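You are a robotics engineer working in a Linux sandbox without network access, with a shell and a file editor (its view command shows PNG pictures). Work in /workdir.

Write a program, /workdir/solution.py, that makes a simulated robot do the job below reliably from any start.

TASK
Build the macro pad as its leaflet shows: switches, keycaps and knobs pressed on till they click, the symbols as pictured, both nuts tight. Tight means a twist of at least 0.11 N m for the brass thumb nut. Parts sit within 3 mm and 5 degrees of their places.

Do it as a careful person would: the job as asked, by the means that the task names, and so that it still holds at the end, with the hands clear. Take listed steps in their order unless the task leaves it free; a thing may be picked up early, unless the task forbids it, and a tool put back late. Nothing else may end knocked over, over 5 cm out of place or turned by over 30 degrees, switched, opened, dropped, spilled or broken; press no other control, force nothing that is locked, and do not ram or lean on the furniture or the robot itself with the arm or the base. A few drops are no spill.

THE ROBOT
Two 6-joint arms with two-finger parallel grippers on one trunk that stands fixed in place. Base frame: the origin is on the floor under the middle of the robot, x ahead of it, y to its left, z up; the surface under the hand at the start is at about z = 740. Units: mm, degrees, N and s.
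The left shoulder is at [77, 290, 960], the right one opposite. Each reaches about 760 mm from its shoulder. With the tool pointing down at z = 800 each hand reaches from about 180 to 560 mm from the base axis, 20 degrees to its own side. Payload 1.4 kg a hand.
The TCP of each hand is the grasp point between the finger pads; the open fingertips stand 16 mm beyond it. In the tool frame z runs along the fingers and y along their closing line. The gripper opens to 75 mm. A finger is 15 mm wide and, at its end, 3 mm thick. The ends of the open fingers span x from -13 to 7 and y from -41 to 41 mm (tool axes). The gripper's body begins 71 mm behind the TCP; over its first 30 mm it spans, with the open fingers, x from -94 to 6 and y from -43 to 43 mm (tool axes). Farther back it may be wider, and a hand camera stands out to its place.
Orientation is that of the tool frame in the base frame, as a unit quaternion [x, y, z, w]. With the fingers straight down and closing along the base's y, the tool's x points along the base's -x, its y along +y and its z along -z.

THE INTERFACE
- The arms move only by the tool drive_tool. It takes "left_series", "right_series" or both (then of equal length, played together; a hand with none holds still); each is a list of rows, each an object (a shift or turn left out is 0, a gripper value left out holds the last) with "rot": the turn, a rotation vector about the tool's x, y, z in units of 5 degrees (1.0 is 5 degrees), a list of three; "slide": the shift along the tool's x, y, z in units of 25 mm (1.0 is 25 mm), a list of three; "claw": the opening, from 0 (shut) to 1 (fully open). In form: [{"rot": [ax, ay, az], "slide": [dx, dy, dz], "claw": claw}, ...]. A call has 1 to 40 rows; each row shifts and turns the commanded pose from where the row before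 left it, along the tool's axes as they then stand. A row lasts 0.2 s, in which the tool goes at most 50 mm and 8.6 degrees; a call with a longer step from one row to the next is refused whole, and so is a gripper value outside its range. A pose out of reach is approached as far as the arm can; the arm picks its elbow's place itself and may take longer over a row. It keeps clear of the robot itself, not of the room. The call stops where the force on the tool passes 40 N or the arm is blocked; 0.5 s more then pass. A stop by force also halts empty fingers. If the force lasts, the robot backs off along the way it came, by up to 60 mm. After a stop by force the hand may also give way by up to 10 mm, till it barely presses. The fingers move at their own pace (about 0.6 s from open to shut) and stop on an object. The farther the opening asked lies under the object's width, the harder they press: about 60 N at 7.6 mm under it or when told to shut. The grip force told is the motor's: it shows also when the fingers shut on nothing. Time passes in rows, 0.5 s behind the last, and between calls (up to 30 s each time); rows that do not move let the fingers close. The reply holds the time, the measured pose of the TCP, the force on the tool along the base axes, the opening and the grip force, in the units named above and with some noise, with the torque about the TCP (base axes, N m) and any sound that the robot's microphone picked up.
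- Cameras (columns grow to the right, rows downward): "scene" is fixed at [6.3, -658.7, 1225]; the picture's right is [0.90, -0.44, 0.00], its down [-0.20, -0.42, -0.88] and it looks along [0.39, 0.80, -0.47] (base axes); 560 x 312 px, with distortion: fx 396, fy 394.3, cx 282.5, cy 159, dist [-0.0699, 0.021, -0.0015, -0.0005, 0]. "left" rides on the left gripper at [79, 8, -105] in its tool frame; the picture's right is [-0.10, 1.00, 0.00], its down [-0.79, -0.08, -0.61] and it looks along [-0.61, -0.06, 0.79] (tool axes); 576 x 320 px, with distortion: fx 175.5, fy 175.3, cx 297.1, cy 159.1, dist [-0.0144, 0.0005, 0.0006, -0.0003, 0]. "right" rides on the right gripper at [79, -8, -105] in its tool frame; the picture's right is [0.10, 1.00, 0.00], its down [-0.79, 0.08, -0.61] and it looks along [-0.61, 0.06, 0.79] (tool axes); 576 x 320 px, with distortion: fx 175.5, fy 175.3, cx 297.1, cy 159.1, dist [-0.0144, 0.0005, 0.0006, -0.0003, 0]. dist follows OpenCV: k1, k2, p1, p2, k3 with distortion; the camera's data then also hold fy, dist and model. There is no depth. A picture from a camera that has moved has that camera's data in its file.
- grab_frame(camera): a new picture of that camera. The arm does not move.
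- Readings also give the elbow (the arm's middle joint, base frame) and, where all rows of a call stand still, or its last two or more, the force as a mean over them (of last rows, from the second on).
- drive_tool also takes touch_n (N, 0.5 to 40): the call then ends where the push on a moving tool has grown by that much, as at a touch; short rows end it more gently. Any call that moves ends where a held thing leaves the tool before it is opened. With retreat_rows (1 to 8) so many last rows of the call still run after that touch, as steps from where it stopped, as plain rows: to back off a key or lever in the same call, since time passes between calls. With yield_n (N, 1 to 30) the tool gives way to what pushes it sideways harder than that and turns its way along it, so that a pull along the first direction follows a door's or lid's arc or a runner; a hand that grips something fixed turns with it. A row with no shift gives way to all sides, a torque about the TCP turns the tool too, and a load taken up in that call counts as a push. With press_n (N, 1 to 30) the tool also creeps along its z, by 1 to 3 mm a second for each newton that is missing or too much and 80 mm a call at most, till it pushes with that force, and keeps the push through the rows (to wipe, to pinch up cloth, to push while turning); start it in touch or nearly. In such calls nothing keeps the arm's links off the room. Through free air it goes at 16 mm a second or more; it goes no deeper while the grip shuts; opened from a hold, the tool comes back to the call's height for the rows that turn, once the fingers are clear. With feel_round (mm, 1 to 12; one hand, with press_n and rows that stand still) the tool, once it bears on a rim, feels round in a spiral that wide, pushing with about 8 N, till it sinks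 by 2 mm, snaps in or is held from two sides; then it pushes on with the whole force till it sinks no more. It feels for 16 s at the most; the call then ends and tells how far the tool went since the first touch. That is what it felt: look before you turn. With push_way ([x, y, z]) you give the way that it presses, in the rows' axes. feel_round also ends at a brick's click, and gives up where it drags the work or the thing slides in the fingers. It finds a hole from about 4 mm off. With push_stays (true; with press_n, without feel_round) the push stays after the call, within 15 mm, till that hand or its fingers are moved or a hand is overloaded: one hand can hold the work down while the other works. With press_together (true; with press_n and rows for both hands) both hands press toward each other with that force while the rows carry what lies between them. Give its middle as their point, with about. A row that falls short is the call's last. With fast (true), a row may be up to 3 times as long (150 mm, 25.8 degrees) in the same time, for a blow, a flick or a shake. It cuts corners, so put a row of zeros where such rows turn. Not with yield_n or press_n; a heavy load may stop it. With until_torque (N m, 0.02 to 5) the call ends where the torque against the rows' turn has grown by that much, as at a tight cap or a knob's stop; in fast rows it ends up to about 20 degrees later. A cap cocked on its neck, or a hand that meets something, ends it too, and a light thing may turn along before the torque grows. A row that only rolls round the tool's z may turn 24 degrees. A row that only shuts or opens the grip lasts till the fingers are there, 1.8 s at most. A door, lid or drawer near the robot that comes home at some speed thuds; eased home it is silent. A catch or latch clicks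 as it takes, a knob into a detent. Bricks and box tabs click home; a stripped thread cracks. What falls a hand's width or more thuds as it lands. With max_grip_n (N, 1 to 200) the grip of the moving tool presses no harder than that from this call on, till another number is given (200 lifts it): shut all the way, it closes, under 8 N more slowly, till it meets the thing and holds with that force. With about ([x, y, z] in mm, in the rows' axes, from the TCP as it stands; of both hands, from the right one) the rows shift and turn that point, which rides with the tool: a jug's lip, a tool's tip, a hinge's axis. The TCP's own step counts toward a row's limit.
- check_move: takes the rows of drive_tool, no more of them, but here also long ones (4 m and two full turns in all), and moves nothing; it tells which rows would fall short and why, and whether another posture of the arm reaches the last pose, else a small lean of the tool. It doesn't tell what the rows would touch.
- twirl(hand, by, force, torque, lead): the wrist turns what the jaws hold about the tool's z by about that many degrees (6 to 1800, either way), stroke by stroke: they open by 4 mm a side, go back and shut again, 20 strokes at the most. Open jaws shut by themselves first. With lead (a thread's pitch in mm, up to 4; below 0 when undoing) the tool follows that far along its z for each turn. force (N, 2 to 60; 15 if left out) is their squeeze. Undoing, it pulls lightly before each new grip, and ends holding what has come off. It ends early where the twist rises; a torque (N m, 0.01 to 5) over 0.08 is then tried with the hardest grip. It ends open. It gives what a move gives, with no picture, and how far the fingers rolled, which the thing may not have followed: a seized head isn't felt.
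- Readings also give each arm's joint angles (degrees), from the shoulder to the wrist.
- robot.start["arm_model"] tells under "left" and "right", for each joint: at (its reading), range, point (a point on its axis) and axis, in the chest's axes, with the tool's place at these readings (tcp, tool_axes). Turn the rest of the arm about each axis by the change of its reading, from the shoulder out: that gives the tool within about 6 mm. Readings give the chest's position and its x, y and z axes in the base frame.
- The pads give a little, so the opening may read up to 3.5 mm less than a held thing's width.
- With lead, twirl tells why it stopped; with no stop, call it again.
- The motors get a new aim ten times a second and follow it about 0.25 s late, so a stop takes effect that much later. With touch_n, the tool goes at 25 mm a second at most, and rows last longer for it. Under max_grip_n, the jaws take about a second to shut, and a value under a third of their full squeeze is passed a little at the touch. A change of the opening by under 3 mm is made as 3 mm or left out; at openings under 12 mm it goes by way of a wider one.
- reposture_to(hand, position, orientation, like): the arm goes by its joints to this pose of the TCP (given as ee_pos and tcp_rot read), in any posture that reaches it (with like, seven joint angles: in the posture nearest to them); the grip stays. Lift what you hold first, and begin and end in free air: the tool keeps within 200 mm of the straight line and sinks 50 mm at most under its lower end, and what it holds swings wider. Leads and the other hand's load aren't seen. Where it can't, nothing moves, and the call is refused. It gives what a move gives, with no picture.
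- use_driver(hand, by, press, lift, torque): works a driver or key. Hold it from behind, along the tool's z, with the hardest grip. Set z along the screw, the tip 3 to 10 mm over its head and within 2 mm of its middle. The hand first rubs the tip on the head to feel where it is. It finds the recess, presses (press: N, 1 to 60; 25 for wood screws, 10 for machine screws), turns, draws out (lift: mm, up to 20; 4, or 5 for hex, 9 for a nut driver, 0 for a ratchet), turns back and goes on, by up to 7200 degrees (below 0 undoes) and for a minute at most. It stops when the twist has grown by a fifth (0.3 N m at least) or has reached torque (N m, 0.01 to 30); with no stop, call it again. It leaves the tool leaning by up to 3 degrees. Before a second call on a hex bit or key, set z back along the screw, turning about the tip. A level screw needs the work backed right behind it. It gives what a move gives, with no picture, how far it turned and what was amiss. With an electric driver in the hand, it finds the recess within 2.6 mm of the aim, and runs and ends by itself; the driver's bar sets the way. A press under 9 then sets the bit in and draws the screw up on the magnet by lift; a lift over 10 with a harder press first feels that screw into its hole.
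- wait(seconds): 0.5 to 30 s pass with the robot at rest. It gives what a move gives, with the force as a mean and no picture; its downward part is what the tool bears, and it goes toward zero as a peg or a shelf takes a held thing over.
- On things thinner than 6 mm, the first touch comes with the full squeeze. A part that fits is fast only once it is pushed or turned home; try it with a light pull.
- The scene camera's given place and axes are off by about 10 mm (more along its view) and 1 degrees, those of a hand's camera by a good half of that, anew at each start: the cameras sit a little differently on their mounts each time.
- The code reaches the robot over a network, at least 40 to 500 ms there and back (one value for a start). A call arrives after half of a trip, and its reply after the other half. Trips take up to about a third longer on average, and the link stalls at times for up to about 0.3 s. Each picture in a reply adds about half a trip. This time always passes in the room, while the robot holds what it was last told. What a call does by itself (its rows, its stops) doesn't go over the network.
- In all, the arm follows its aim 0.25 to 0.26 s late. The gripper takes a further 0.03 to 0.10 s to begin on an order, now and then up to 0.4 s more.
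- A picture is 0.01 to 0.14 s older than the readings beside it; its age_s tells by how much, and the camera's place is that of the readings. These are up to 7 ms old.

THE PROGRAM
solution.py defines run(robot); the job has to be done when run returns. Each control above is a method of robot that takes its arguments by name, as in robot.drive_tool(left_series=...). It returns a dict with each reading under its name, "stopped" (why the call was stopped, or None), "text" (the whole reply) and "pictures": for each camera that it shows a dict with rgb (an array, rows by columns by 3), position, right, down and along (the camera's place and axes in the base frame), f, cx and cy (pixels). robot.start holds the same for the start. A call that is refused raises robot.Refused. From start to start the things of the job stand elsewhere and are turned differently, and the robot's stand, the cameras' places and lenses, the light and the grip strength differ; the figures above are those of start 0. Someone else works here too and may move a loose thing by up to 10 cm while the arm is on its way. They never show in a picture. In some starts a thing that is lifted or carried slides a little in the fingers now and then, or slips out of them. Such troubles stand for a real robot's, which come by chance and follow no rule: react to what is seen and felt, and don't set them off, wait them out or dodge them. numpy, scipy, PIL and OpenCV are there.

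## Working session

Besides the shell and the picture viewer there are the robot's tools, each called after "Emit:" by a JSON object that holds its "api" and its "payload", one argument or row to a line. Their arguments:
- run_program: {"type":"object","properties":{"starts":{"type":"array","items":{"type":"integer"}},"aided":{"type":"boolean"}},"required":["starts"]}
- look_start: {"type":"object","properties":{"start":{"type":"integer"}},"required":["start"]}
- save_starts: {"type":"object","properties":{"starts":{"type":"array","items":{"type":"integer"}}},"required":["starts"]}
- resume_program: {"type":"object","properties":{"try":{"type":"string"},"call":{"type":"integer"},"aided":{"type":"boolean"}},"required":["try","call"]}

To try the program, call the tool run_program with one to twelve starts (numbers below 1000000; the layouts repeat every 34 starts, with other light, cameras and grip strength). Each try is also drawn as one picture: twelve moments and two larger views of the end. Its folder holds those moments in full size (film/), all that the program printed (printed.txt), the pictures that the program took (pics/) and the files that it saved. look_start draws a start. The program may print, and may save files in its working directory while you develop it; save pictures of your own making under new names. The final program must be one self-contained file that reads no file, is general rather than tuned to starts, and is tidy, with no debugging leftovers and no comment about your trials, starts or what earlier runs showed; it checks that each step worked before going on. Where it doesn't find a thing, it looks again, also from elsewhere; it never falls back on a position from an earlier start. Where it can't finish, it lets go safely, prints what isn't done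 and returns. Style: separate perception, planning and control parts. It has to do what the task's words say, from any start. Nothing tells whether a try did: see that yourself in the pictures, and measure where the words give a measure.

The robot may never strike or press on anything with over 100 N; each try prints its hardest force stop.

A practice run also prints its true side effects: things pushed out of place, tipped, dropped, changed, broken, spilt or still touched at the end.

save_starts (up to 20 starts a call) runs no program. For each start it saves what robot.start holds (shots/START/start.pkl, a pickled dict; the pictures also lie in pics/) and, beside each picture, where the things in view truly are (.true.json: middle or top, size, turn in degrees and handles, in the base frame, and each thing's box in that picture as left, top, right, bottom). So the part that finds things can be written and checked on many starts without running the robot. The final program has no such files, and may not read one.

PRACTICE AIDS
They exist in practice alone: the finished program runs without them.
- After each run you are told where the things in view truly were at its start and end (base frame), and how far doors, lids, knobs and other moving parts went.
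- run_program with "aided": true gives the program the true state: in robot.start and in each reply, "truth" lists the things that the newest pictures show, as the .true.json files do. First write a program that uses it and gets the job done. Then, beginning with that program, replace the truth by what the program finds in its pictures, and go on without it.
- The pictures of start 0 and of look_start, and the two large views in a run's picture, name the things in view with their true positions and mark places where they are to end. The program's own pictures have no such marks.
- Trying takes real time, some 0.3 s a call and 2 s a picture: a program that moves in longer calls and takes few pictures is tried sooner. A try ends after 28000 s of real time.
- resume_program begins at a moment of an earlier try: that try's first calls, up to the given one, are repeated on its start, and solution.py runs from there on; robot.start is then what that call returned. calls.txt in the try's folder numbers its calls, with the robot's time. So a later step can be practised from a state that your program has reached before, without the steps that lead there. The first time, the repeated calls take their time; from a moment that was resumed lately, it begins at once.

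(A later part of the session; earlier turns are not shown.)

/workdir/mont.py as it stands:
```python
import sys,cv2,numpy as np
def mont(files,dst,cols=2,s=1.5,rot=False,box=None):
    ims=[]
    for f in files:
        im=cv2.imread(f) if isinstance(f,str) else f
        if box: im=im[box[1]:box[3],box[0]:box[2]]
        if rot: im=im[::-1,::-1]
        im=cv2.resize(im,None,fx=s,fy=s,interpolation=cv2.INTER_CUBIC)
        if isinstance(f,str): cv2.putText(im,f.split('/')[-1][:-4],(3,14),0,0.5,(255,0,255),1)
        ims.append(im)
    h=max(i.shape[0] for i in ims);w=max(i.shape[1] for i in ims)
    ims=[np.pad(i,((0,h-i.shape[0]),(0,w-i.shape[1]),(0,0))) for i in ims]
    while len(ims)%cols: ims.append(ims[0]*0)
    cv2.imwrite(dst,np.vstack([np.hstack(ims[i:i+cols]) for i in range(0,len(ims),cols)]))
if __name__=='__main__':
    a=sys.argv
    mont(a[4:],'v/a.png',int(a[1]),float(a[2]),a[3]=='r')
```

```bash
cd /workdir; cat src/d_parts.py src/f_survey.py
```

```text
# =============================================================================
# Perception: the small parts, by drawing them and comparing with the pictures
# =============================================================================
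def mat_colour(picture):
    """The mat's colour in this picture, by which all other colours are measured."""
    spots = np.array([(x, y, 0) for x in (-105, -100, -12, 98, 106) for y in range(-280, 281, 10)]
                     + [(x, y, 0) for x in range(-80, 81, 20) for y in (-280, -180, -150, 150, 180, 280)], float)
    uv = picture.project(spots)
    clear = picture.shows(uv[None])[0] & (picture.local(spots)[:, 2] > 30)
    return np.median(picture.sample(uv[None, clear])[0], 0) if clear.sum() > 10 else np.full(3, picture.rgb.mean())


def shades(colours, reference):
    """Colours against a reference, as redness, blueness and brightness."""
    red, green, blue = np.moveaxis(np.log((colours + 6) / (reference + 6)), -1, 0)
    return np.stack([red - green, blue - green, (red + green + blue) / 3], -1)


def oddness(pictures, kind, middle):
    """How badly the colour round this point suits a kind of part, in squared deviations."""
    core = middle + np.array(np.meshgrid(*[(-4, -2, 0, 2, 4)] * 2, (-3, 0, 3))).reshape(3, -1).T
    seen = np.vstack([shades(p.sample(p.project(core)[None])[0], mat_colour(p)) for p in pictures])
    mean, deviation = LOOKS[kind.name]
    return (((np.median(seen, 0) - mean) / deviation) ** 2).sum()


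def smoothing(count, sigma):
    weights = np.exp(-0.5 * ((np.arange(count)[:, None] - np.arange(count)) / sigma) ** 2)
    return (weights / weights.sum(1, keepdims=True)).astype(np.float32)


class Patch:
    """The piece of a picture round a part. Each face of the part may take a colour of its own, near that of
    its material, and each face of the known things round it any; slow changes, such as shadows, count little."""
    FINE, NOISE, FIRM, KEEP = 3, 0.07, 0.001, 0.15

    def __init__(self, picture, middle, radius=17.0):
        self.picture, self.middle = picture, np.array(middle, float)
        ball = picture.project(middle + radius * np.vstack([np.eye(3), -np.eye(3), unit(corners([-1] * 3, [1] * 3))]))
        self.low = np.floor(ball.min(0))
        self.size = tuple(np.clip(np.ceil(ball.max(0)) - self.low + 1, 8, 80).astype(int)[::-1])
        height, width = self.size
        self.uv = self.low + np.stack(np.meshgrid(np.arange(width), np.arange(height)), -1)
        self.valid = picture.shows(self.uv).astype(np.float32)
        self.pixel = (np.arange(height * self.FINE)[:, None] // self.FINE * width
                      + np.arange(width * self.FINE) // self.FINE).ravel()
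        self.blur, self.wide = ([smoothing(n, sigma) for n in self.size] for sigma in (picture.blur, 2.0))
        self.norm = (1 - self.KEEP) / (self.wide[0] @ self.valid @ self.wide[1].T + 1e-6)
        self.light = mat_colour(picture).astype(np.float32)
        self.seen = self._detail(self._cut(np.zeros((1, 2)))[0])
        self.backdrop, self.screen = self._scenery()
        self.plain = self._paint(KINDS[0], self.backdrop)[0]

    def _cut(self, shifts):
        """The patch at each of these shifts: shifts by colours by rows by columns."""
        uv = (self.uv + shifts[:, None, None]).reshape(-1, self.size[1], 2)
        return np.moveaxis((self.picture.sample(uv) / self.light).reshape(len(shifts), *self.size, 3), -1, 1)

    def _detail(self, layers):
        layers = layers * self.valid
        layers = layers - self.wide[0] @ layers @ self.wide[1].T * self.norm * self.valid
        return layers.reshape(*layers.shape[:-2], -1)

    def _fine(self, points):
        """Where these points fall on the fine grid, in sixteenths."""
        uv = (self.picture.project(points) - self.low + 0.5) * self.FINE - 0.5
        return np.rint(np.clip(uv, -999, 999) * 16).astype(np.int32)

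    def _scenery(self):
        """Labels for the faces of the known things, and where those stand in front of the part."""
        labels, screen = np.zeros((2, *np.multiply(self.size, self.FINE)), np.uint8)
        label = Kind.LABELS
        for T, half in self.picture.scenery:
            middle, eye = apply(inverse(T), [self.middle, self.picture.eye])
            near = np.array([np.maximum(middle - 60, -half), np.minimum(middle + 60, half)])
            apart = np.abs(middle) > half
            in_front = apart.any() and (np.sign(middle) * eye < half)[apart].all()
            for axis in np.flatnonzero((np.abs(eye) > half) & (near[0] <= near[1]).all()):
                face, label = near.copy(), label - 1
                face[:, axis] = np.sign(eye[axis]) * half[axis]
                outline = cv2.convexHull(self._fine(apply(T, corners(*face))))
                cv2.fillConvexPoly(labels, outline, label, shift=4)
                if in_front:
                    cv2.fillConvexPoly(screen, outline, 255, shift=4)
        return labels, screen

    def _labels(self, kind, T, alone=False):
        eye = (self.picture.eye - T[:3, 3]) @ T[:3, :3]
        faces = np.flatnonzero(((eye - kind.middles) * kind.normals).sum(1) > 0)
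        uv = self._fine(apply(T, kind.points))
        labels = np.zeros_like(self.backdrop) if alone else self.backdrop.copy()
        for i in faces[np.argsort(-np.abs(kind.middles[faces, 2] - eye[2]))]:
            cv2.fillConvexPoly(labels, uv[kind.spans[i]], kind.labels[i], shift=4)
        return labels if alone else cv2.copyTo(self.backdrop, self.screen, labels)

    def _layers(self, kind, labels):
        """The labels in view, the detail that each adds to the picture and how firm its colour is."""
        labels = labels.ravel()
        used = np.flatnonzero(np.bincount(labels))
        index = np.zeros(used[-1] + 1, int)
        index[used] = np.arange(len(used))
        cover = np.bincount(index[labels] * self.valid.size + self.pixel, minlength=len(used) * self.valid.size)
        cover = cover.astype(np.float32).reshape(-1, *self.size) / self.FINE ** 2
        firm = kind.firmness[used] * (self.FIRM * ((cover * self.valid).sum((1, 2)) + 2))[:, None, None]
        return used, self._detail(self.blur[0] @ cover @ self.blur[1].T), firm

    @staticmethod
    def _normal(weighted, layers, firm):
        normal = np.einsum("ij,kl->ikjl", weighted @ layers.T, np.eye(3))
        each = np.arange(len(layers))
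        normal[each, :, each, :] += firm
        return normal.reshape(3 * len(layers), -1)

    def scanner(self, places):
        """A function that tells, for a part at each of these places, how much of the detail it explains."""
        stack = self._detail(self._cut(self.picture.project(places) - self.picture.project(self.middle)))
        energy = (stack ** 2).sum((1, 2)).mean()
        plain = (stack @ self._detail(self.valid)) ** 2 / ((self._detail(self.valid) ** 2).sum() + 1e-6)

        def scan(kind, R):
            T = pose(R, self.middle + (kind.depth(R) - 8) * UP)
            used, layers, firm = self._layers(kind, self._labels(kind, T, alone=True))
            pull = np.einsum("ikl,il->ik", firm, kind.colours[used])
            match = (stack.reshape(-1, layers.shape[1]) @ layers.T).reshape(len(places), 3, -1)
            match = (match.transpose(0, 2, 1) + pull).reshape(len(places), -1)
            explained = (match.T * np.linalg.solve(self._normal(layers, layers, firm), match.T)).sum(0)
            return (explained - (pull * kind.colours[used]).sum() - plain.sum(1)) / np.sqrt(energy + 1e-6)

        return scan

    def _paint(self, kind, labels):
        """Finds the best colours for these labels, and what is then left unexplained."""
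        used, layers, firm = self._layers(kind, labels)
        pull, weight = np.einsum("ikl,il->ik", firm, kind.colours[used]), np.ones(self.valid.size, np.float32)
        for _ in range(2):
            weighted = layers * weight
            colours = np.linalg.solve(self._normal(weighted, layers, firm), (weighted @ self.seen.T + pull).ravel())
            colours = colours.reshape(-1, 3)
            rest = self.seen - colours.T.astype(np.float32) @ layers
            weight = 1 / (1 + (rest ** 2).sum(0) / self.NOISE ** 2)
        odd = colours - kind.colours[used]
        palette = kind.colours.astype(np.float32)
        palette[used] = colours
        cost = np.einsum("ik,ikl,il", odd, firm, odd) / self.NOISE ** 2 - np.log(weight).sum()
        return cost, (palette, layers, rest, weight)

    def explain(self, kind, T):
        """What a part in this pose gains over no part at all."""
        cost, state = self._paint(kind, self._labels(kind, T))
        return self.plain - cost, state

    def draw(self, kind, T, palette):
        image = cv2.resize(palette.take(self._labels(kind, T), 0), self.size[::-1], interpolation=cv2.INTER_AREA)
        return self.blur[0] @ np.moveaxis(image, -1, 0) @ self.blur[1].T

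    def slope(self, kind, pairs, state):
        """Normal equations for steps from the first toward the second pose of each pair."""
        palette, layers, rest, weight = state
        J = self._detail(np.array([self.draw(kind, b, palette) - self.draw(kind, a, palette) for a, b in pairs])) / 2
        weighted = layers * weight
        J = J - J @ weighted.T @ np.linalg.inv(weighted @ layers.T + 3 * np.eye(len(layers), dtype=np.float32)) @ layers
        pull = (J * weight).reshape(len(J), -1) / self.NOISE ** 2
        return pull @ J.reshape(len(J), -1).T, pull @ rest.ravel()


def fit_part(patches, kind, T, moves, limits, rounds=5):
    """Refines a part's pose by the nudges `moves`, each about as often as its limit says at the most.
    Returns what the part explains of the patches, and the pose."""
    def judge(x):
        found = [patch.explain(kind, nudged(T, x @ moves)) for patch in patches]
        return sum(gain for gain, _ in found) - ((x / limits) ** 2).sum(), x, [state for _, state in found]

    gain, x, states = judge(np.zeros(len(moves)))
    for _ in range(rounds):
        pairs = [(nudged(T, x @ moves - move), nudged(T, x @ moves + move)) for move in moves]
        normal, pull = np.diag(0.2 + 1.0 / limits ** 2), -x / limits ** 2
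        for patch, state in zip(patches, states):
            more = patch.slope(kind, pairs, state)
            normal, pull = normal + more[0], pull + more[1]
        step = np.linalg.solve(normal, pull)
        trials = (judge(x + stride * step) for stride in (2.5, 1))
        better = next((trial for trial in trials if trial[0] > gain), None)
        if better is None:
            break
        gain, x, states = better
    return gain, nudged(T, x @ moves)


def freedoms(kind, T, tipping=True, slack=(4.0, 4.0, 1.0), slack_deg=8.0):
    """The nudges (0.4 mm or 2.5 degrees) that a part standing or lying about may take, and their limits."""
    axes = list(T[:3, :2].T) * bool(tipping) + [T[:3, 2]] * bool(kind.period)
    moves = [np.r_[0.4 * axis, 0, 0, 0] for axis in np.eye(3)] + [np.r_[0, 0, 0, np.radians(2.5) * a] for a in axes]
    return np.array(moves), np.r_[np.divide(slack, 0.4), [slack_deg / 2.5] * len(axes)]


def resting(kind, R, xy, floor=ground):
    return pose(R, np.r_[xy[:2], floor(xy) + kind.depth(R)])


def scan_kinds(pictures, kinds, xy, reach, floor):
    """For every kind and attitude the best place round xy: (score, kind, pose), the best first."""
    steps = np.arange(-reach, reach + 0.1, 1.5)
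    places = np.array([(xy[0] + x, xy[1] + y, 8) for x in steps for y in steps if np.hypot(x, y) < reach + 1])
    places[:, 2] += floor(places)
    middle = np.r_[xy[:2], floor(xy) + 8]
    scanners = [Patch(picture, middle).scanner(places) for picture in pictures]
    found = []
    for kind in kinds:
        for R in kind.attitudes():
            scores = sum(scan(kind, R) for scan in scanners)
            found.append((scores.max(), kind, resting(kind, R, places[scores.argmax()], floor)))
    return sorted(found, key=lambda entry: -entry[0])


def same_way(kind, A, B):
    """Whether two poses of a part differ too little to be told apart by a rough search."""
    turned = wrap(yaw_of(inverse(A) @ B), kind.period) if kind.period and tilt_of(A) < 1 else 0
    return A[:3, 2] @ B[:3, 2] > 0.85 and abs(turned) < 40


def likely_kinds(pictures, kinds, middle):
    """The kinds whose colour is seen at or near this point."""
    near = middle + np.array([(0, 0, 0), (4, 0, 0), (-4, 0, 0), (0, 4, 0), (0, -4, 0)])
    odd = np.array([min(oddness(pictures, kind, point) for point in near) for kind in kinds])
    return [kind for kind, value in zip(kinds, odd) if value < odd.min() + 22]


def recognise(pictures, kinds, xy, reach=9.0, floor=ground):
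    """What lies round xy, and how: (merit for each picture, kind, pose), the best first."""
    kinds = likely_kinds(pictures, kinds, np.r_[xy[:2], floor(xy) + 8])
    rough = []
    for rank, (_, kind, T) in enumerate(scan_kinds(pictures, kinds, xy, reach, floor)):
        rivals = [U for other, U in rough if other is kind]
        first = not any((tilt_of(U) < 1) == (tilt_of(T) < 1) for U in rivals)
        if not any(same_way(kind, T, U) for U in rivals) and (len(rough) < 4 or first and rank < 60):
            rough.append((kind, T))
    patches = [Patch(picture, rough[0][1][:3, 3], 19) for picture in pictures]

    def judge(kind, T, rounds):
        tipped = 1 < tilt_of(T) < 179
        gain, T = fit_part(patches, kind, T, *freedoms(kind, T, tipped, (4.0, 4.0, 3.0 if tipped else 1.0)), rounds)
        gain = min(gain / len(patches), 3 * np.median([patch.explain(kind, T)[0] for patch in patches]))
        return gain - 6 * min(oddness(pictures, kind, T[:3, 3]), 40) - 8 * (tilt_of(T) > 1), kind, T

    found = sorted((judge(kind, T, 2) for kind, T in rough), key=lambda entry: -entry[0])
    found = [judge(kind, T, 4) if merit > 0.7 * found[0][0] else (merit, kind, T) for merit, kind, T in found]
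    return sorted(found, key=lambda entry: -entry[0])


def slid(picture, kind, T, slack=1.0):
    """What a part explains of one picture, and its pose, when it may only slide on the level."""
    moves = np.c_[0.4 * np.eye(3)[:2], np.zeros((2, 3))]
    return fit_part([Patch(picture, T[:3, 3])], kind, T, moves, np.full(2, slack / 0.4), 4)


def symbol_votes(picture, kind, T):
    """How well a keycap's symbol suits the picture at each quarter turn; one picture's say is limited."""
    T = slid(picture, kind, T)[1]
    gains = np.array([slid(picture, kind, T @ pose(rot_z(90 * quarter)))[0] for quarter in range(4)])
    return np.maximum(gains - gains.max(), -40)


# =============================================================================
# Perception: what lies on the table
# =============================================================================
class TopView:
    """A grid over the table on which pictures are laid, to find spots that differ from all round them."""
    CELL = 2.5

    def __init__(self, ground):
        x, y = np.arange(-280, 360, self.CELL), np.arange(-500, 501, self.CELL)
        xy = np.stack(np.meshgrid(x, y, indexing="ij"), -1)
        self.points = np.dstack([xy, ground(xy) + 7])
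        self.on_board = (np.abs(xy) < BOARD).all(-1)
        self.by_board = ~self.on_board & (np.abs(xy) < BOARD + 70).all(-1)
        self.grain = np.where((np.abs(xy) < MAT - 8).all(-1)[..., None], (0.25, 0.1, 0.16), (0.45, 0.13, 0.22))
        self.weight, self.contrast, self.foreign = np.zeros((3, *xy.shape[:2]))

    def _visible(self, picture, uv, solids):
        own = picture.hidden.copy()
        for T, half in solids:
            for piece in pieces(T, half):
                if picture.local(piece)[:, 2].min() > 10:
                    picture.hide(piece)
        visible, picture.hidden = picture.shows(uv), own
        return visible

    def add(self, picture, solids):
        """Lays in one picture; what the known solids cover in it is left out."""
        uv, ray = picture.project(self.points), picture.eye - self.points
        far = np.linalg.norm(ray, axis=-1)
        valid = (picture.local(self.points)[..., 2] > 50) & (far < 480) & (ray[..., 2] > 0.42 * far)
        valid &= self._visible(picture, uv, solids)
        red, green, blue = np.moveaxis(np.log(picture.sample(np.clip(uv, -9, 999)) + 12), -1, 0)
        colours = np.dstack([(red + green + blue) / 3, red - green - 0.45 * (red - blue), red - blue])
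        usual = np.zeros(valid.shape, bool)
        for area in (self.on_board, self.by_board):
            if (valid & area).sum() > 200:
                odd = (colours - np.median(colours[valid & area], 0)) / (0.9, 0.13, 0.2)
                usual |= (np.linalg.norm(odd, axis=-1) < 1) & (self.on_board | (area is self.by_board))
        contrast, sides = np.full(valid.shape, 3.0), np.zeros(valid.shape)
        for way in np.array([(1, 0), (-1, 0), (0, 1), (0, -1)]):
            gap = np.max([np.where(np.roll(valid, k * way, (0, 1)), np.linalg.norm(
                (colours - np.roll(colours, k * way, (0, 1))) / self.grain, axis=-1), -1) for k in (9, 14)], 0)
            contrast, sides = np.minimum(contrast, np.where(gap < 0, 3, gap)), sides + (gap >= 0)
        weight = valid * (sides >= 3) * (300 / far) ** 2 * ray[..., 2] / far
        self.weight += weight
        self.contrast += weight * contrast
        self.foreign += weight * ~usual

    def spots(self, least=0.6):
        """The places that stand out, the clearest first; wide areas that are neither mat nor wood are left out."""
        def disc(radius):
            return cv2.getStructuringElement(cv2.MORPH_ELLIPSE, (2 * round(radius / self.CELL) + 1,) * 2)

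        foreign = ((self.foreign >= 0.5 * self.weight) & ~self.on_board).astype(np.uint8)
        foreign = cv2.erode(cv2.morphologyEx(foreign, cv2.MORPH_CLOSE, disc(5)), disc(28))
        score = cv2.GaussianBlur(self.contrast, (0, 0), 1.6) / (cv2.GaussianBlur(self.weight, (0, 0), 1.6) + 0.3)
        self.score = score * (1 - cv2.dilate(foreign & (self.weight > 0), disc(45)))
        peaks = (score == cv2.dilate(score, disc(9))) & (self.score > least)
        order = np.argsort(-score[peaks])
        return list(zip(score[peaks][order], self.points[peaks][order]))


def pieces(T, half, longest=45.0):
    """The corners of a box, cut into pieces short enough for the lens to keep their edges straight."""
    cuts = [np.linspace(-size, size, int(size / longest) + 2) for size in half]
    return [apply(T, corners((cuts[0][i], cuts[1][j], cuts[2][k]), (cuts[0][i + 1], cuts[1][j + 1], cuts[2][k + 1])))
            for i, j, k in np.ndindex(*[len(cut) - 1 for cut in cuts])]


def find_slab(pictures, level, evidence, template, middle, yaws, reach):
    """Finds a large flat thing. `evidence` turns a picture's colours at this level into numbers, and `template`
    tells what they should be at points in the thing's own frame. Returns the pose that suits them best."""
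    cell, size = 4.0, 85
    steps = np.arange(-size - round(reach / cell), size + round(reach / cell) + 1) * cell
    points = np.dstack([*np.meshgrid(middle[0] + steps, middle[1] + steps, indexing="ij"),
                        np.full((len(steps),) * 2, level)])
    total = np.zeros(points.shape[:2], np.float32)
    for picture in pictures:
        uv = picture.project(points)
        valid = picture.shows(uv) & (picture.local(points)[..., 2] > 50)
        if valid.any():
            total[valid] += evidence(picture, picture.sample(np.clip(uv, -9, 999))[valid])
    local = np.dstack(np.meshgrid(*[np.arange(-size, size + 1) * cell] * 2, indexing="ij"))
    scores = np.array([cv2.matchTemplate(total, template(local @ rot_z(yaw)[:2, :2]).astype(np.float32), cv2.TM_CCORR)
                       for yaw in yaws])
    best, i, j = np.unravel_index(scores.argmax(), scores.shape)
    return pose(rot_z(yaws[best]), points[i + size, j + size])


def inside(points, half, middle=(0, 0)):
    return (np.abs(points[..., :2] - middle) < half).all(-1)


def find_board(pictures, table_z):
    """The board's pose in the base frame, roughly: a cool mat on warm wood, with the orange frame on it."""
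    def warmth(picture, colours):
        value = np.log((colours[:, 0] + 6) / (colours[:, 2] + 6))
        return np.clip(value - np.quantile(value, 0.7), -0.45, 0.8) + 0.2

    def template(points):
        return (inside(points, BOARD + 36) - 2.0 * inside(points, MAT)) + 3 * inside(points, PLATE, (FRAME_X, 0))

    T = find_slab(pictures, table_z + 8 - TABLE_Z, warmth, template, (440, 0), np.arange(-20, 21, 2.0), 220)
    return raised(T, -8)


def find_frame(pictures, last):
    """The wooden frame's pose from its colour, near the last one."""
    def orange(picture, colours):
        return np.clip(shades(colours, mat_colour(picture))[:, 0], 0.3, 0.6) - 0.35

    def template(points):
        return 2.0 * inside(points, PLATE) - inside(points, PLATE + 14) - 2 * inside(points, WINDOW, (0, WINDOW_Y))

    yaws = yaw_of(last) + np.arange(-180, 180, 3.0)
    return raised(find_slab(pictures, last[2, 3] + FRAME_HEIGHT, orange, template, last[:2, 3], yaws, 160), -FRAME_HEIGHT)


def find_case(pictures, last):
    """The bare case's pose from its darkness, near the last one."""
    def dark(picture, colours):
        return np.clip(-shades(colours, mat_colour(picture))[:, 2], 0.1, 0.5) - 0.2

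    def template(points):
        return 2.0 * inside(points, PLATE) - inside(points, PLATE + 14)

    yaws = yaw_of(last) + np.arange(-60, 61, 2.0)
    return raised(find_slab(pictures, last[2, 3] - 6, dark, template, last[:2, 3], yaws, 120), 6)


def find_leaflet(pictures):
    """The leaflet's foot and yaw, from the edges where its pale paper meets the warm wood."""
    width = LEAFLET[0]
    border = np.array([(0, y, 0, 0, 0, -1) for y in np.linspace(10 - width, width - 10, 24)]
                      + [(0, side * width, z, 0, side, 0) for side in (-1, 1) for z in np.linspace(10, 90, 9)])
    grid = np.array(np.meshgrid(range(-9, 10), range(-9, 10), np.arange(-5, 6) * 0.35)).reshape(3, -1).T
    best = np.array([BOARD[0] + 110, 0, 0])
    for step in (9, 2):
        trials = best + step * grid
        axes = Rotation.from_euler("ZY", np.c_[trials[:, 2], 0 * trials[:, 2] + LEAFLET_LEAN], degrees=True).as_matrix()
        feet = np.c_[trials[:, :2], 0 * trials[:, 2] + TABLE_Z][:, None]
        inner, outer = ((border[:, :3] + side * (1 + step) * border[:, 3:]) @ axes.transpose(0, 2, 1) + feet
                        for side in (-1, 1))
        score = np.zeros(len(trials))
        for picture in pictures:
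            warmth = cv2.GaussianBlur(np.log((picture.rgb[..., 0] + 6) / (picture.rgb[..., 2] + 6)), (0, 0), 1)
            a, b = picture.project(inner), picture.project(outer)
            change = picture.sample(np.clip(b, -9, 999), warmth) - picture.sample(np.clip(a, -9, 999), warmth)
            score += (np.clip(change, -0.1, 0.3) * picture.shows(a) * picture.shows(b)).sum(1)
        best = trials[score.argmax()]
    return best[:2], best[2]
```

```bash
cd /workdir; cat src/c_tracking.py; cat dev/lib.py dev/dbg.py
```

```text
# =============================================================================
# Perception: pictures, and the poses of the large things from their edges
# =============================================================================
class Picture:
    """A hand camera's picture, with its lens and its pose in the world."""
    blur = 0.7

    def __init__(self, data):
        self.rgb = np.asarray(data["rgb"], np.float32)
        self.height, self.width = self.rgb.shape[:2]
        self.K = np.array([[data["f"], 0, data["cx"]], [0, data.get("fy", data["f"]), data["cy"]], [0, 0, 1]])
        self.dist = np.array(data.get("dist", np.zeros(5)), float)
        axes = np.array([data["right"], data["down"], data["along"]]).T
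        self.reported = pose(Rotation.from_matrix(axes).as_matrix(), data["position"])
        self.pose, self.scenery = self.reported, []
        self.hidden = np.zeros((self.height, self.width), np.uint8)

    @property
    def eye(self):
        return self.pose[:3, 3]

    def local(self, points):
        return (np.asarray(points, float) - self.eye) @ self.pose[:3, :3]

    def project(self, points):
        return self.project_local(self.local(points))

    def project_local(self, X):
        depth = np.maximum(X[..., 2], 1.0)
        x, y = X[..., 0] / depth, X[..., 1] / depth
        k1, k2, p1, p2 = self.dist[:4]
        r = np.minimum(x * x + y * y, 6.0)
        gain = 1 + k1 * r + k2 * r * r
        near = r < 6
        u = x * gain + near * (2 * p1 * x * y + p2 * (r + 2 * x * x))
        v = y * gain + near * (p1 * (r + 2 * y * y) + 2 * p2 * x * y)
        return np.stack([self.K[0, 0] * u + self.K[0, 2], self.K[1, 1] * v + self.K[1, 2]], -1)

    def rays(self, uv):
        xy = cv2.undistortPoints(np.array(uv, float).reshape(-1, 1, 2), self.K, self.dist).reshape(-1, 2)
        return np.c_[xy, np.ones(len(xy))] @ self.pose[:3, :3].T

    def on_level(self, uv, z):
        """Where the rays through these pixels meet the level z."""
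        rays = self.rays(uv)
        return self.eye + rays * ((z - self.eye[2]) / np.minimum(rays[:, 2:], -1e-3))

    def sample(self, uv, image=None):
        uv = uv.astype(np.float32)
        return cv2.remap(self.rgb if image is None else image, uv[..., 0], uv[..., 1], cv2.INTER_LINEAR,
                         borderMode=cv2.BORDER_REPLICATE)

    def outline(self, points):
        return cv2.convexHull(self.project(points).astype(np.float32))[:, 0]

    def hide(self, points, margin=1):
        """Marks the convex hull of the points as covered."""
        outline = [np.rint(np.clip(self.outline(points), -5000, 5000) * 8).astype(np.int32)]
        cv2.fillPoly(self.hidden, outline, 1, shift=3)
        cv2.polylines(self.hidden, outline, True, 1, 2 * margin, shift=3)

    def shows(self, uv):
        """Which pixels lie in the picture and off the robot's own hand."""
        uv = np.clip(uv, -9, 9999).astype(np.float32)
        flat = uv.reshape(-1, uv.shape[-2], 2)
        blocked = cv2.remap(self.hidden, flat[..., 0], flat[..., 1], cv2.INTER_NEAREST, borderValue=1)
        return blocked.reshape(uv.shape[:-1]) == 0


OUTLINE, CREASE, LINE = range(3)
WARM = np.array([1.0, 0.0, -1.0])
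BRIGHT = np.array([1.0, 1.0, 1.0]) / 3
BLUISH = np.array([0.0, -0.5, 1.5])


def edge(a, b, face, other, contrast, kind=OUTLINE, spacing=4.0):
    """Samples along an edge between two faces, one to a row. `contrast` weighs the colours so that
    the step from outside to inside comes to about 1 or more, as a share of the brightness."""
    a, b = np.array(a, float), np.array(b, float)
    count = max(2, round(np.linalg.norm(b - a) / spacing))
    points = a + np.outer((np.arange(count) + 0.5) / count, b - a)
    return np.c_[points, np.tile(np.r_[unit(b - a), face, other, contrast, kind], (count, 1))]


def rim(middle, half, z, face, contrast, kind=OUTLINE, hole=False, spacing=4.0, trim=0.0):
    """The four edges round a level rectangle, or round a rectangular hole."""
    rows = []
    for side in np.array([[1, 0, 0], [0, 1, 0], [-1, 0, 0], [0, -1, 0]], float):
        along = np.cross(UP, side)
        size = np.r_[half, 0]
        centre, reach = np.r_[middle, z] + side * size, along * (size - trim)
        rows.append(edge(centre - reach, centre + reach, face, -side if hole else side, contrast, kind, spacing))
    return np.vstack(rows)


def round_hole(y, radius, z, contrast):
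    angles = np.linspace(0, 2 * np.pi, int(radius * 3) + 3, endpoint=False)
    out = np.c_[np.cos(angles), np.sin(angles), 0 * angles]
    same = np.ones((len(out), 1))
    return np.c_[out * radius + (0, y, z), np.cross(UP, out), same * UP, -out, same * contrast, same * CREASE]


def board_edges():
    rows = [rim((0, 0), MAT, 0, UP, -WARM / 0.25, CREASE, spacing=5)]
    for x in np.arange(-106, 100, 20.0):
        rows.append(edge((x, -286, 0), (x, 274, 0), UP, (1, 0, 0), BRIGHT / 0.03, LINE, 10))
    for y in np.arange(-286, 280, 20.0):
        rows.append(edge((-106, y, 0), (94, y, 0), UP, (0, 1, 0), BRIGHT / 0.03, LINE, 10))
    for pad in PADS:
        rows += [rim(pad, (PAD_HALF, PAD_HALF), z, face, -BRIGHT / 0.4, trim=1)
                 for z, face in ((PAD_HEIGHT, UP), (0, -UP))]
    return np.vstack(rows)


def case_edges(open_sockets=range(5)):
    rows = [rim((0, 0), PLATE - 0.5, CASE_FEET - CASE_HEIGHT, -UP, -BRIGHT / 0.35, spacing=7),
            rim((0, 0), PLATE + (0.3, -0.1), -0.35, UP, -BRIGHT / 0.35, spacing=3)]
    rows += [rim((0, SOCKETS_Y[i]), (SOCKET_HALF + 0.1,) * 2, 0, UP, BLUISH / 0.4, CREASE, True, 3, 1)
             for i in open_sockets]
    return np.vstack(rows)


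def frame_edges(loose=True):
    rows = [rim((0, 0), PLATE, FRAME_HEIGHT, UP, WARM / 0.5, spacing=3, trim=4),
            rim((0, 0), PLATE - 0.5, 0.4, -UP, WARM / 0.5, spacing=5, trim=4),
            rim((0, WINDOW_Y), WINDOW - 0.2, FRAME_HEIGHT, UP, WARM / 0.5, hole=True, spacing=3, trim=1)]
    if loose:
        rows += [round_hole(y, 3.0, FRAME_HEIGHT, WARM / 0.6) for y in STUDS_Y]
        rows += [round_hole(y, 6.2, FRAME_HEIGHT, WARM / 0.6) for y in SHAFTS_Y]
    return np.vstack(rows)


def finger_edges(opening):
    rows, dark, front = [], -BRIGHT / 0.5, (1, 0, 0)
    for side in (-1, 1):
        outer = [(FINGER_FRONT, side * (opening / 2 + thick), z) for z, _, thick in FINGER]
        inner = [(FINGER_FRONT, side * opening / 2, z) for z, _, _ in FINGER]
        back = [(x, side * opening / 2, z) for z, x, _ in FINGER]
        inward = (0, -side, 0)
        rows += [edge(outer[0], outer[1], front, unit((0, side, 0.17)), dark, spacing=2),
                 edge(outer[1], outer[2], front, unit((0, side, 0.4)), dark, spacing=2)[:10],
                 edge(inner[0], inner[1], front, inward, dark, spacing=2),
                 edge(inner[0], back[0], inward, UP, dark, spacing=2)[1:],
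                 edge(back[0], back[1], inward, (-0.8, 0, 0.6), dark, spacing=2)]
    return np.vstack(rows)


def corners(low, high):
    return np.array(np.meshgrid(*zip(low, high))).reshape(3, -1).T.astype(float)


def hand_hulls(opening):
    """The fingers and the palm as convex sets of points in the tool frame."""
    hulls = [corners(*PALM), corners((-52, -opening / 2 - 26, -80), (8, opening / 2 + 26, -58))]
    for side in (-1, 1):
        rings = [corners((x, side * opening / 2, z), (FINGER_FRONT, side * (opening / 2 + thick), z))
                 for z, x, thick in FINGER]
        hulls += [np.vstack(pair) for pair in zip(rings, rings[1:])]
    return hulls


def box(T, low, high):
    """A box as its middle's pose and its half sizes."""
    low, high = np.array(low, float), np.array(high, float)
    return T @ pose(p=(low + high) / 2), (high - low) / 2


def frame_boxes():
    """The wooden frame as four boxes round its window."""
    (x, y), (a, b) = PLATE, WINDOW
    spans = [(-x, -y, -a, y), (a, -y, x, y), (-a, -y, a, WINDOW_Y - b), (-a, WINDOW_Y + b, a, y)]
    return [box(np.eye(4), (x0, y0, 0), (x1, y1, FRAME_HEIGHT)) for x0, y0, x1, y1 in spans]


def slab(T, half, low, high):
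    return box(T, (*np.negative(half), low), (*half, high))


def posts(case):
    """The studs and the shafts as boxes."""
    return [slab(case @ pose(p=(0, y, 0)), (radius, radius), 0, height)
            for ys, radius, height in ((STUDS_Y, 2.0, STUD_HEIGHT), (SHAFTS_Y, 3.0, SHAFT_HEIGHT)) for y in ys]


def board_boxes():
    boxes = [slab(np.eye(4), BOARD, TABLE_Z, 0)]
    boxes += [slab(pose(p=(*pad, 0)), (PAD_HALF, PAD_HALF), 0, PAD_HEIGHT) for pad in PADS]
    return boxes + [slab(pose(p=(FRAME_X, y, 0)), RAIL, 0, RAIL_HEIGHT) for y in RAILS_Y]


def scenery(case, frame):
    """All the large things as boxes, in the order in which they are drawn; holes are flat ones."""
    boxes = board_boxes() + [slab(np.eye(4), MAT, 0, 0.01), slab(case, PLATE, CASE_FEET - CASE_HEIGHT, 0)] + posts(case)
    boxes += [slab(case @ pose(p=(0, y, 0)), (SOCKET_HALF, SOCKET_HALF), 0, 0.01) for y in SOCKETS_Y]
    boxes += [(frame @ T, half) for T, half in frame_boxes()]
    boxes += [slab(frame @ pose(p=(0, y, FRAME_HEIGHT)), (half, half), 0, 0.01)
              for ys, half in ((STUDS_Y, 2.7), (SHAFTS_Y, 5.5)) for y in ys]
    return sorted(boxes, key=lambda entry: round(entry[0][2, 3] + entry[1][2], 3))


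def behind(eye, points, boxes):
    """Which points are hidden from the eye by one of the boxes."""
    hidden = np.zeros(len(points), bool)
    for T, half in boxes:
        start = (eye - T[:3, 3]) @ T[:3, :3]
        ray = (points - eye) @ T[:3, :3] + 1e-9
        a, b = (-half - start) / ray, (half - start) / ray
        enter, leave = np.minimum(a, b).max(1), np.maximum(a, b).min(1)
        hidden |= (enter < leave) & (leave > 0) & (enter < 1)
    return hidden


def spread(shift, turn_deg):
    """Covariance of a pose from its spread in mm and degrees (one value, or one for each axis)."""
    return np.diag(np.r_[np.broadcast_to(shift, 3), np.radians(np.broadcast_to(turn_deg, 3))] ** 2 + 1e-12)


class Body:
    """A rigid thing that is followed by its edges; without a covariance it stands fixed."""

    def __init__(self, edges, T=np.eye(4), covariance=None, boxes=()):
        self.edges, self.pose, self.covariance, self.boxes = edges, T, covariance, boxes
        self.seen, self.found, self.lost = 0, 0, False

    def solids(self):
        return [(self.pose @ T, half) for T, half in self.boxes]


class EdgeFit:
    """Moves the camera and the free bodies till their edges lie on those of the picture."""
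    STEP = 0.5

    def __init__(self, picture, covariance, bodies, screens=()):
        self.picture, self.bodies, self.screens = picture, bodies, list(screens)
        self.free = [picture] + [body for body in bodies if body.covariance is not None]
        self.first = [thing.pose for thing in self.free]
        self.prior = np.zeros((6 * len(self.free),) * 2)
        for i, block in enumerate([covariance] + [body.covariance for body in self.free[1:]]):
            self.prior[6 * i:6 * i + 6, 6 * i:6 * i + 6] = block
        self.root = np.linalg.cholesky(self.prior)
        self.x = np.zeros(len(self.prior))
        self.covariance = self.prior

    def _set(self, x):
        self.x = x
        for thing, first, step in zip(self.free, self.first, (self.root @ x).reshape(-1, 6)):
            thing.pose = nudged(first, step)

    def _look(self, reach, lines):
        """For every visible sample: how the picture answers along its normal, and its Jacobian."""
        picture = self.picture
        owner = np.concatenate([np.full(len(body.edges), i) for i, body in enumerate(self.bodies)])
        rows = np.vstack([np.c_[apply(body.pose, body.edges[:, :3]),
                                (body.edges[:, 3:12].reshape(-1, 3) @ body.pose[:3, :3].T).reshape(-1, 9),
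                                body.edges[:, 12:]] for body in self.bodies])
        X, kind = rows[:, :3], rows[:, 15]
        view = unit(picture.eye - X)
        front, other = (view * rows[:, 6:9]).sum(1), (view * rows[:, 9:12]).sum(1)
        local = picture.local(X)
        keep = np.where(kind == OUTLINE, front * other < 0, front > 0.15) & (local[:, 2] > 20)
        keep &= (kind != LINE) | (lines & (front * picture.K[0, 0] > 0.45 * local[:, 2]))
        keep[keep] = picture.shows(picture.project_local(local[keep])[None])[0] if keep.any() else []
        outward = np.where(kind[:, None] == OUTLINE, rows[:, 6:9] + rows[:, 9:12], rows[:, 9:12])
        boxes = self.screens + [solid for body in self.bodies for solid in body.solids()]
        keep[keep] = ~behind(picture.eye, X[keep] + 0.8 * outward[keep] + 0.2 * view[keep], boxes)
        rows, X, kind, local, owner, outward = (a[keep] for a in (rows, X, kind, local, owner, outward))
        if not len(rows):
            return None

        uv = picture.project_local(local)
        tangent = unit(picture.project(X + 0.5 * rows[:, 3:6]) - uv)
        normal = tangent[:, ::-1] * (1, -1)
        normal *= np.sign(((picture.project(X + outward) - uv) * normal).sum(1))[:, None]
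        offsets = np.arange(-reach - 2, reach + 2.1, self.STEP)
        path = uv[:, None] + normal[:, None] * offsets[:, None]
        width = np.where(kind == LINE, 2.5, 1.0)[:, None, None] * tangent[:, None]
        colours = sum(picture.sample(path + k * width) for k in (-1, -0.5, 0, 0.5, 1)) / 5
        value = np.einsum("ijk,ik->ij", colours, rows[:, 12:15])
        light = colours.mean(2)
        light = (light[:, :-8] + light[:, 8:]) / 2 + 10
        step = value[:, 2:-6] - value[:, 6:-2]
        ridge = value[:, 4:-4] - (value[:, :-8] + value[:, 8:]) / 2
        answer = np.where(kind[:, None] == LINE, ridge, step)
        clear = picture.shows(path)
        answer *= clear[:, :-8] & clear[:, 8:]

        pull = np.c_[normal, -(normal * local[:, :2]).sum(1) / local[:, 2]] * picture.K[0, 0] / local[:, 2:]
        pull = pull @ picture.pose[:3, :3].T
        J = np.zeros((len(X), len(self.x)))
        J[:, :6] = -np.c_[pull, np.cross(X - picture.eye, pull)]
        for i, body in enumerate(self.free[1:], 1):
            own = owner == self.bodies.index(body)
            J[own, 6 * i:6 * i + 6] = np.c_[pull, np.cross(X - body.pose[:3, 3], pull)][own]
        return offsets[4:-4], answer, answer / light, J @ self.root, kind, owner

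    def search(self, reach):
        """Finds the best match within the priors, from far off, by ever narrower random trials."""
        seen = self._look(reach, False)
        if seen is None:
            return
        offsets, _, strength, J, _, _ = seen
        strength, J = strength[::2], J[::2]
        score = np.clip(strength - 0.2, 0, 0.8).astype(np.float32)
        random = np.random.default_rng(0)
        mean, root = self.x, 1.3 * np.eye(len(self.x))
        for blur in reach / self.STEP * 0.3 * 0.72 ** np.arange(7):
            width = 2 * int(blur) + 1
            soft = cv2.blur(cv2.dilate(score, np.ones((1, width))), (width, 1), borderType=cv2.BORDER_CONSTANT)
            trials = mean + random.standard_normal((500, len(mean))) @ root.T
            index = np.rint(((trials - self.x) @ J.T - offsets[0]) / self.STEP).astype(int)
            total = soft[np.arange(len(J)), np.clip(index, 0, len(offsets) - 1)].sum(1) - 0.5 * (trials ** 2).sum(1)
            best = trials[np.argsort(-total)[:40]]
            mean = best.mean(0)
            root = np.linalg.cholesky(0.75 * np.cov(best.T) + 0.25 * root @ root.T)
        self._set(mean)

    def refine(self, reach, lines=False):
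        """Robust least squares on the nearest edges."""
        seen = self._look(reach, lines)
        if seen is None:
            return
        offsets, answer, strength, J, kind, owner = seen
        peak = (answer[:, 1:-1] >= answer[:, :-2]) & (answer[:, 1:-1] > answer[:, 2:])
        peak &= (answer[:, :-2] > 0) & (answer[:, 2:] > 0) & (strength[:, 1:-1] > 0.35)
        merit = peak * np.minimum(strength[:, 1:-1], 1.5) * np.exp(-0.5 * (offsets[1:-1] / (0.7 * reach)) ** 2)
        at, each = merit.argmax(1) + 1, np.arange(len(J))
        left, top, right = (answer[each, at + k] for k in (-1, 0, 1))
        miss = offsets[at] + self.STEP * 0.5 * (left - right) / np.minimum(left - 2 * top + right, -1e-6)
        trust = peak.any(1) * np.minimum(strength[each, at], 1) / np.where(kind == LINE, 0.9, 0.7) ** 2
        step = np.zeros(len(self.x))
        for scale in np.geomspace(max(reach / 2, 0.4), max(reach / 6, 0.4), 5):
            weight = trust / (1 + ((miss - J @ step) / scale) ** 2) ** 2
            normal = (J.T * weight) @ J + np.eye(len(step))
            step = np.linalg.solve(normal, (J.T * weight) @ miss - self.x)
        self.covariance = self.root @ np.linalg.solve(normal, self.root.T)
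        good = (trust > 0) & (np.abs(miss - J @ step) < 0.8)
        for i, body in enumerate(self.bodies):
            own = (owner == i) & (kind != LINE)
            body.seen, body.found = own.sum(), (own & good).sum()
        self._set(self.x + step)

    def run(self, reach):
        while reach > 5:
            self.search(reach)
            reach /= 2.5
        for reach, lines in ((4, False), (2.5, False), (2, True), (1.5, True)):
            self.refine(reach, lines)
        return self

    def block(self, thing):
        i = 6 * self.free.index(thing)
        return self.covariance[i:i + 6, i:i + 6]

    def share_found(self):
        return sum(body.found for body in self.bodies) / (sum(body.seen for body in self.bodies) + 10)
import os;os.environ["OPENBLAS_NUM_THREADS"]="1"
import glob,pickle,sys,time,json,os
sys.path.insert(0,'/workdir')
from mont import mont
for _f in sorted(glob.glob('/workdir/src/[a-z]_*.py')): exec(compile(open(_f).read(),_f,'exec'))
cv2.setNumThreads(1)
np.set_printoptions(suppress=True,precision=2,linewidth=170)
def draw_edges(pic,bodies,s=2):
    im=cv2.resize(pic.rgb[...,::-1].astype(np.uint8),None,fx=s,fy=s,interpolation=cv2.INTER_CUBIC)
    for b in bodies:
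        e=b.edges;X=apply(b.pose,e[:,:3]);v=(pic.eye-X)@b.pose[:3,:3]
        k=np.where(e[:,15]==0,(v*e[:,6:9]).sum(1)*(v*e[:,9:12]).sum(1)<0,True)&(pic.local(X)[:,2]>10)
        for (u,v),kind in zip((pic.project(X[k])+.5)*s-.5,e[k,15]):
            if 0<=u<im.shape[1]-1 and 0<=v<im.shape[0]-1: im[int(round(v)),int(round(u))]=(255,0,255) if kind<2 else (0,255,0)
    return im
def log(*w): pass
import lib,traceback
from lib import *
class Counter:
    def __init__(s,robot,n=0): s.r=robot;s.n=n;s.start=robot.start;s.Refused=robot.Refused;s.limit=10**9;s.end=time.time()+4200
    def __getattr__(s,k):
        if k.startswith('__'): raise AttributeError(k)
        def f(**a):
            s.n+=1
            if s.n>s.limit or time.time()>s.end: s.limit=10**9;s.end+=300;raise TimeoutError('limit')
            return getattr(s.r,k)(**a)
        return f
def notes(r): return [l for l in r['text'].split('\n') if l and not l.startswith(('left_','right_','chest','truth','clock')) and 'joints allow' not in l]
def a2(x,d=1): return '['+' '.join(f'{v:.{d}f}' for v in np.ravel(x))+']'
class Log:
    def __init__(s,robot,job,origin):
        s.robot,s.job,s.origin=robot,job,origin;s.F=open('log.txt','a');s.truth=[];s.P=open('pics.pk','ab');s.t0=time.time();s.last=None;s.clock=0
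        snap=Cell.snap
        def snap2(c,arm):
            p=snap(c,arm);p.n=robot.n;p.truth=s.truth;p.meta=dict(n=robot.n,hand=arm.hand,opening=arm.opening,hold=arm.hold if arm.held else None,mount=arm.model.mount,K=p.K,dist=p.dist);s.flush();s.last=p;return p
        Cell.snap=snap2
        play0=Arm.play;s.M=open('moves.pk','ab')
        def play2(a,aims,opening=None,**o):
            q0,a0=a.q,a.aim;r=play0(a,aims,opening,**o)
            pickle.dump(dict(n=robot.n,hand=a.hand,q0=q0,a0=a0,aims=np.array(aims)[-12:],q=a.q,stopped=r,by=sys._getframe(1).f_code.co_name,held=a.held is not None,band=a.band.copy(),force=a.force,z=a.tool[2,3]),s.M);s.M.flush();return r
        Arm.play=play2
    def flush(s):
        p=s.last
        if p is not None: pickle.dump(dict(p.meta,pose=p.pose,truth=p.truth,case=s.job.cell.case.pose,frame=s.job.cell.frame.pose,located=getattr(p,'located',None)),s.P);s.P.flush();s.last=None
    def near(s,xyz,names=('switch','nut','keycap','knob','frame')):
        L=[t for t in s.truth if any(k in t['name'] for k in names)]
        if not L: return ''
        t=min(L,key=lambda t:np.linalg.norm(t['p']-xyz))
        return f"<{t['name'].replace('key switch','sw').replace('brass thumb ','').replace('encoder ','').replace(' keycap','')} {a2(t['p'],0)} y{t['yaw']:.0f} t{t['tilt']}>" if np.linalg.norm(t['p']-xyz)<30 else '<->'
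    def fmt(s,x):
        if isinstance(x,(bool,np.bool_)): return str(int(x))
        if isinstance(x,(float,np.floating)): return f'{x:.2f}' if abs(x)<10 else f'{x:.1f}' if abs(x)<100 else f'{x:.0f}'
        if isinstance(x,np.ndarray):
            if x.shape==(4,4): return f'{a2(x[:3,3])}y{yaw_of(x):.0f}t{tilt_of(x):.0f}'
            if x.shape==(6,): return a2(x[:3])+a2(np.degrees(x[3:]) if np.abs(x[3:]).max()<.3 else x[3:])
            return a2(x,2 if np.abs(x).max(initial=0)<.5 else 1)
        if isinstance(x,Picture): return f'#{x.n}'+('' if getattr(x,'located',1) else '!')
        if isinstance(x,Part): return f'{x.kind.name} {s.fmt(x.pose)}'
        if isinstance(x,Grip): return f'({x.arm.hand} y{x.yaw:.0f} l{x.lean:.0f} o{x.opening:.0f} sq{int(x.square)} c{x.cost:.1f})'
        if isinstance(x,(list,tuple)): return '('+' '.join(s.fmt(v) for v in x)+')'
        return str(x)
    def __call__(s,tag,*w):
        more=''
        if tag=='reply':
            s.clock=w[1]['clock'];w=notes(w[1])
            if not w: return
        elif tag=='frame':
            s.truth=[dict(t,p=np.array(t['centre'])-s.origin) for t in w[1].get('truth',[])] if s.origin is not None else [];return
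        elif tag=='locate':
            if w[0] and all(f>=.45*n or n<40 for f,n in w[1]) and np.abs(w[2][:3]).max()<2.5: return
        elif tag=='spots': w=[(round(a,1),b[:2].astype(int).tolist()) for a,b in w[0]][:24]
        elif tag in('inspect','hover'): more=s.near(w[4][:3,3])
        elif tag in('peck','pressed','gauge','top','seen','stroke','closed','put','framed','deeper'):
            a=[a for a in s.job.cell.arms if not a.parked][0];more=s.near(apply(a.tool,(1.5,0,13 if tag!='seen' else 30)))+' case'+a2(s.job.cell.case.pose[:2,3])+f'{yaw_of(s.job.cell.case.pose):.1f}'
        elif tag=='DONE': more=f'clock {s.clock:.0f} real {time.time()-s.t0:.0f} cpu {time.process_time():.0f}'
        print(s.robot.n,tag,*[s.fmt(x) for x in w],more,flush=True,file=s.F)
def attach(job,robot):
    for o in [job,job.cell]+job.cell.arms: o.robot=robot
def play(robot,select=None,prepare=None,resume=None,go_on=True,limit=2600):
    S=int(os.getcwd().split('start')[-1].split('_')[0]) if 'start' in os.getcwd() else -1
    if resume:
        n,job,steps,origin=pickle.load(open(resume,'rb'));robot=Counter(robot,n);attach(job,robot)
    else:
        robot=Counter(robot);job=Job(robot);steps=job.steps();fr=[t for t in robot.start.get('truth',[]) if 'frame' in t['name']]
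        origin=np.array(fr[0]['centre'])+[60,0,-13] if fr else None
    robot.limit=limit;L=lib.log=Log(robot,job,origin);L('origin',origin);failed=[]
    if select: steps=select(S,steps,job)
    if prepare: prepare(S,job,L)
    while steps and robot.n<limit:
        attach(job,None);P,job.scout.pictures=job.scout.pictures,[]
        pickle.dump((robot.n,job,steps,origin),open(f'{robot.n:04d}.ck','wb'));attach(job,robot);job.scout.pictures=P
        name,step=steps.pop(0)
        try: ok=job.persist(step)
        except Exception as e:
            print(repr(e));L('CRASH',''.join(traceback.format_exc().splitlines(True)[-12:]));failed.append(name);break
        L('DONE' if ok else 'FAILED',name)
        if not ok:
            failed.append(name)
            if not go_on or len(failed)>1: break
    job.persist(job.withdraw);L.flush();print('failed',failed,'left',len(steps),'calls',robot.n)
def flip_all(job):
    job.refresh();P=[p for p in job.cell.loose() if not p.upright]
    if not P: return True
    job.move_one_of(P);return False
```

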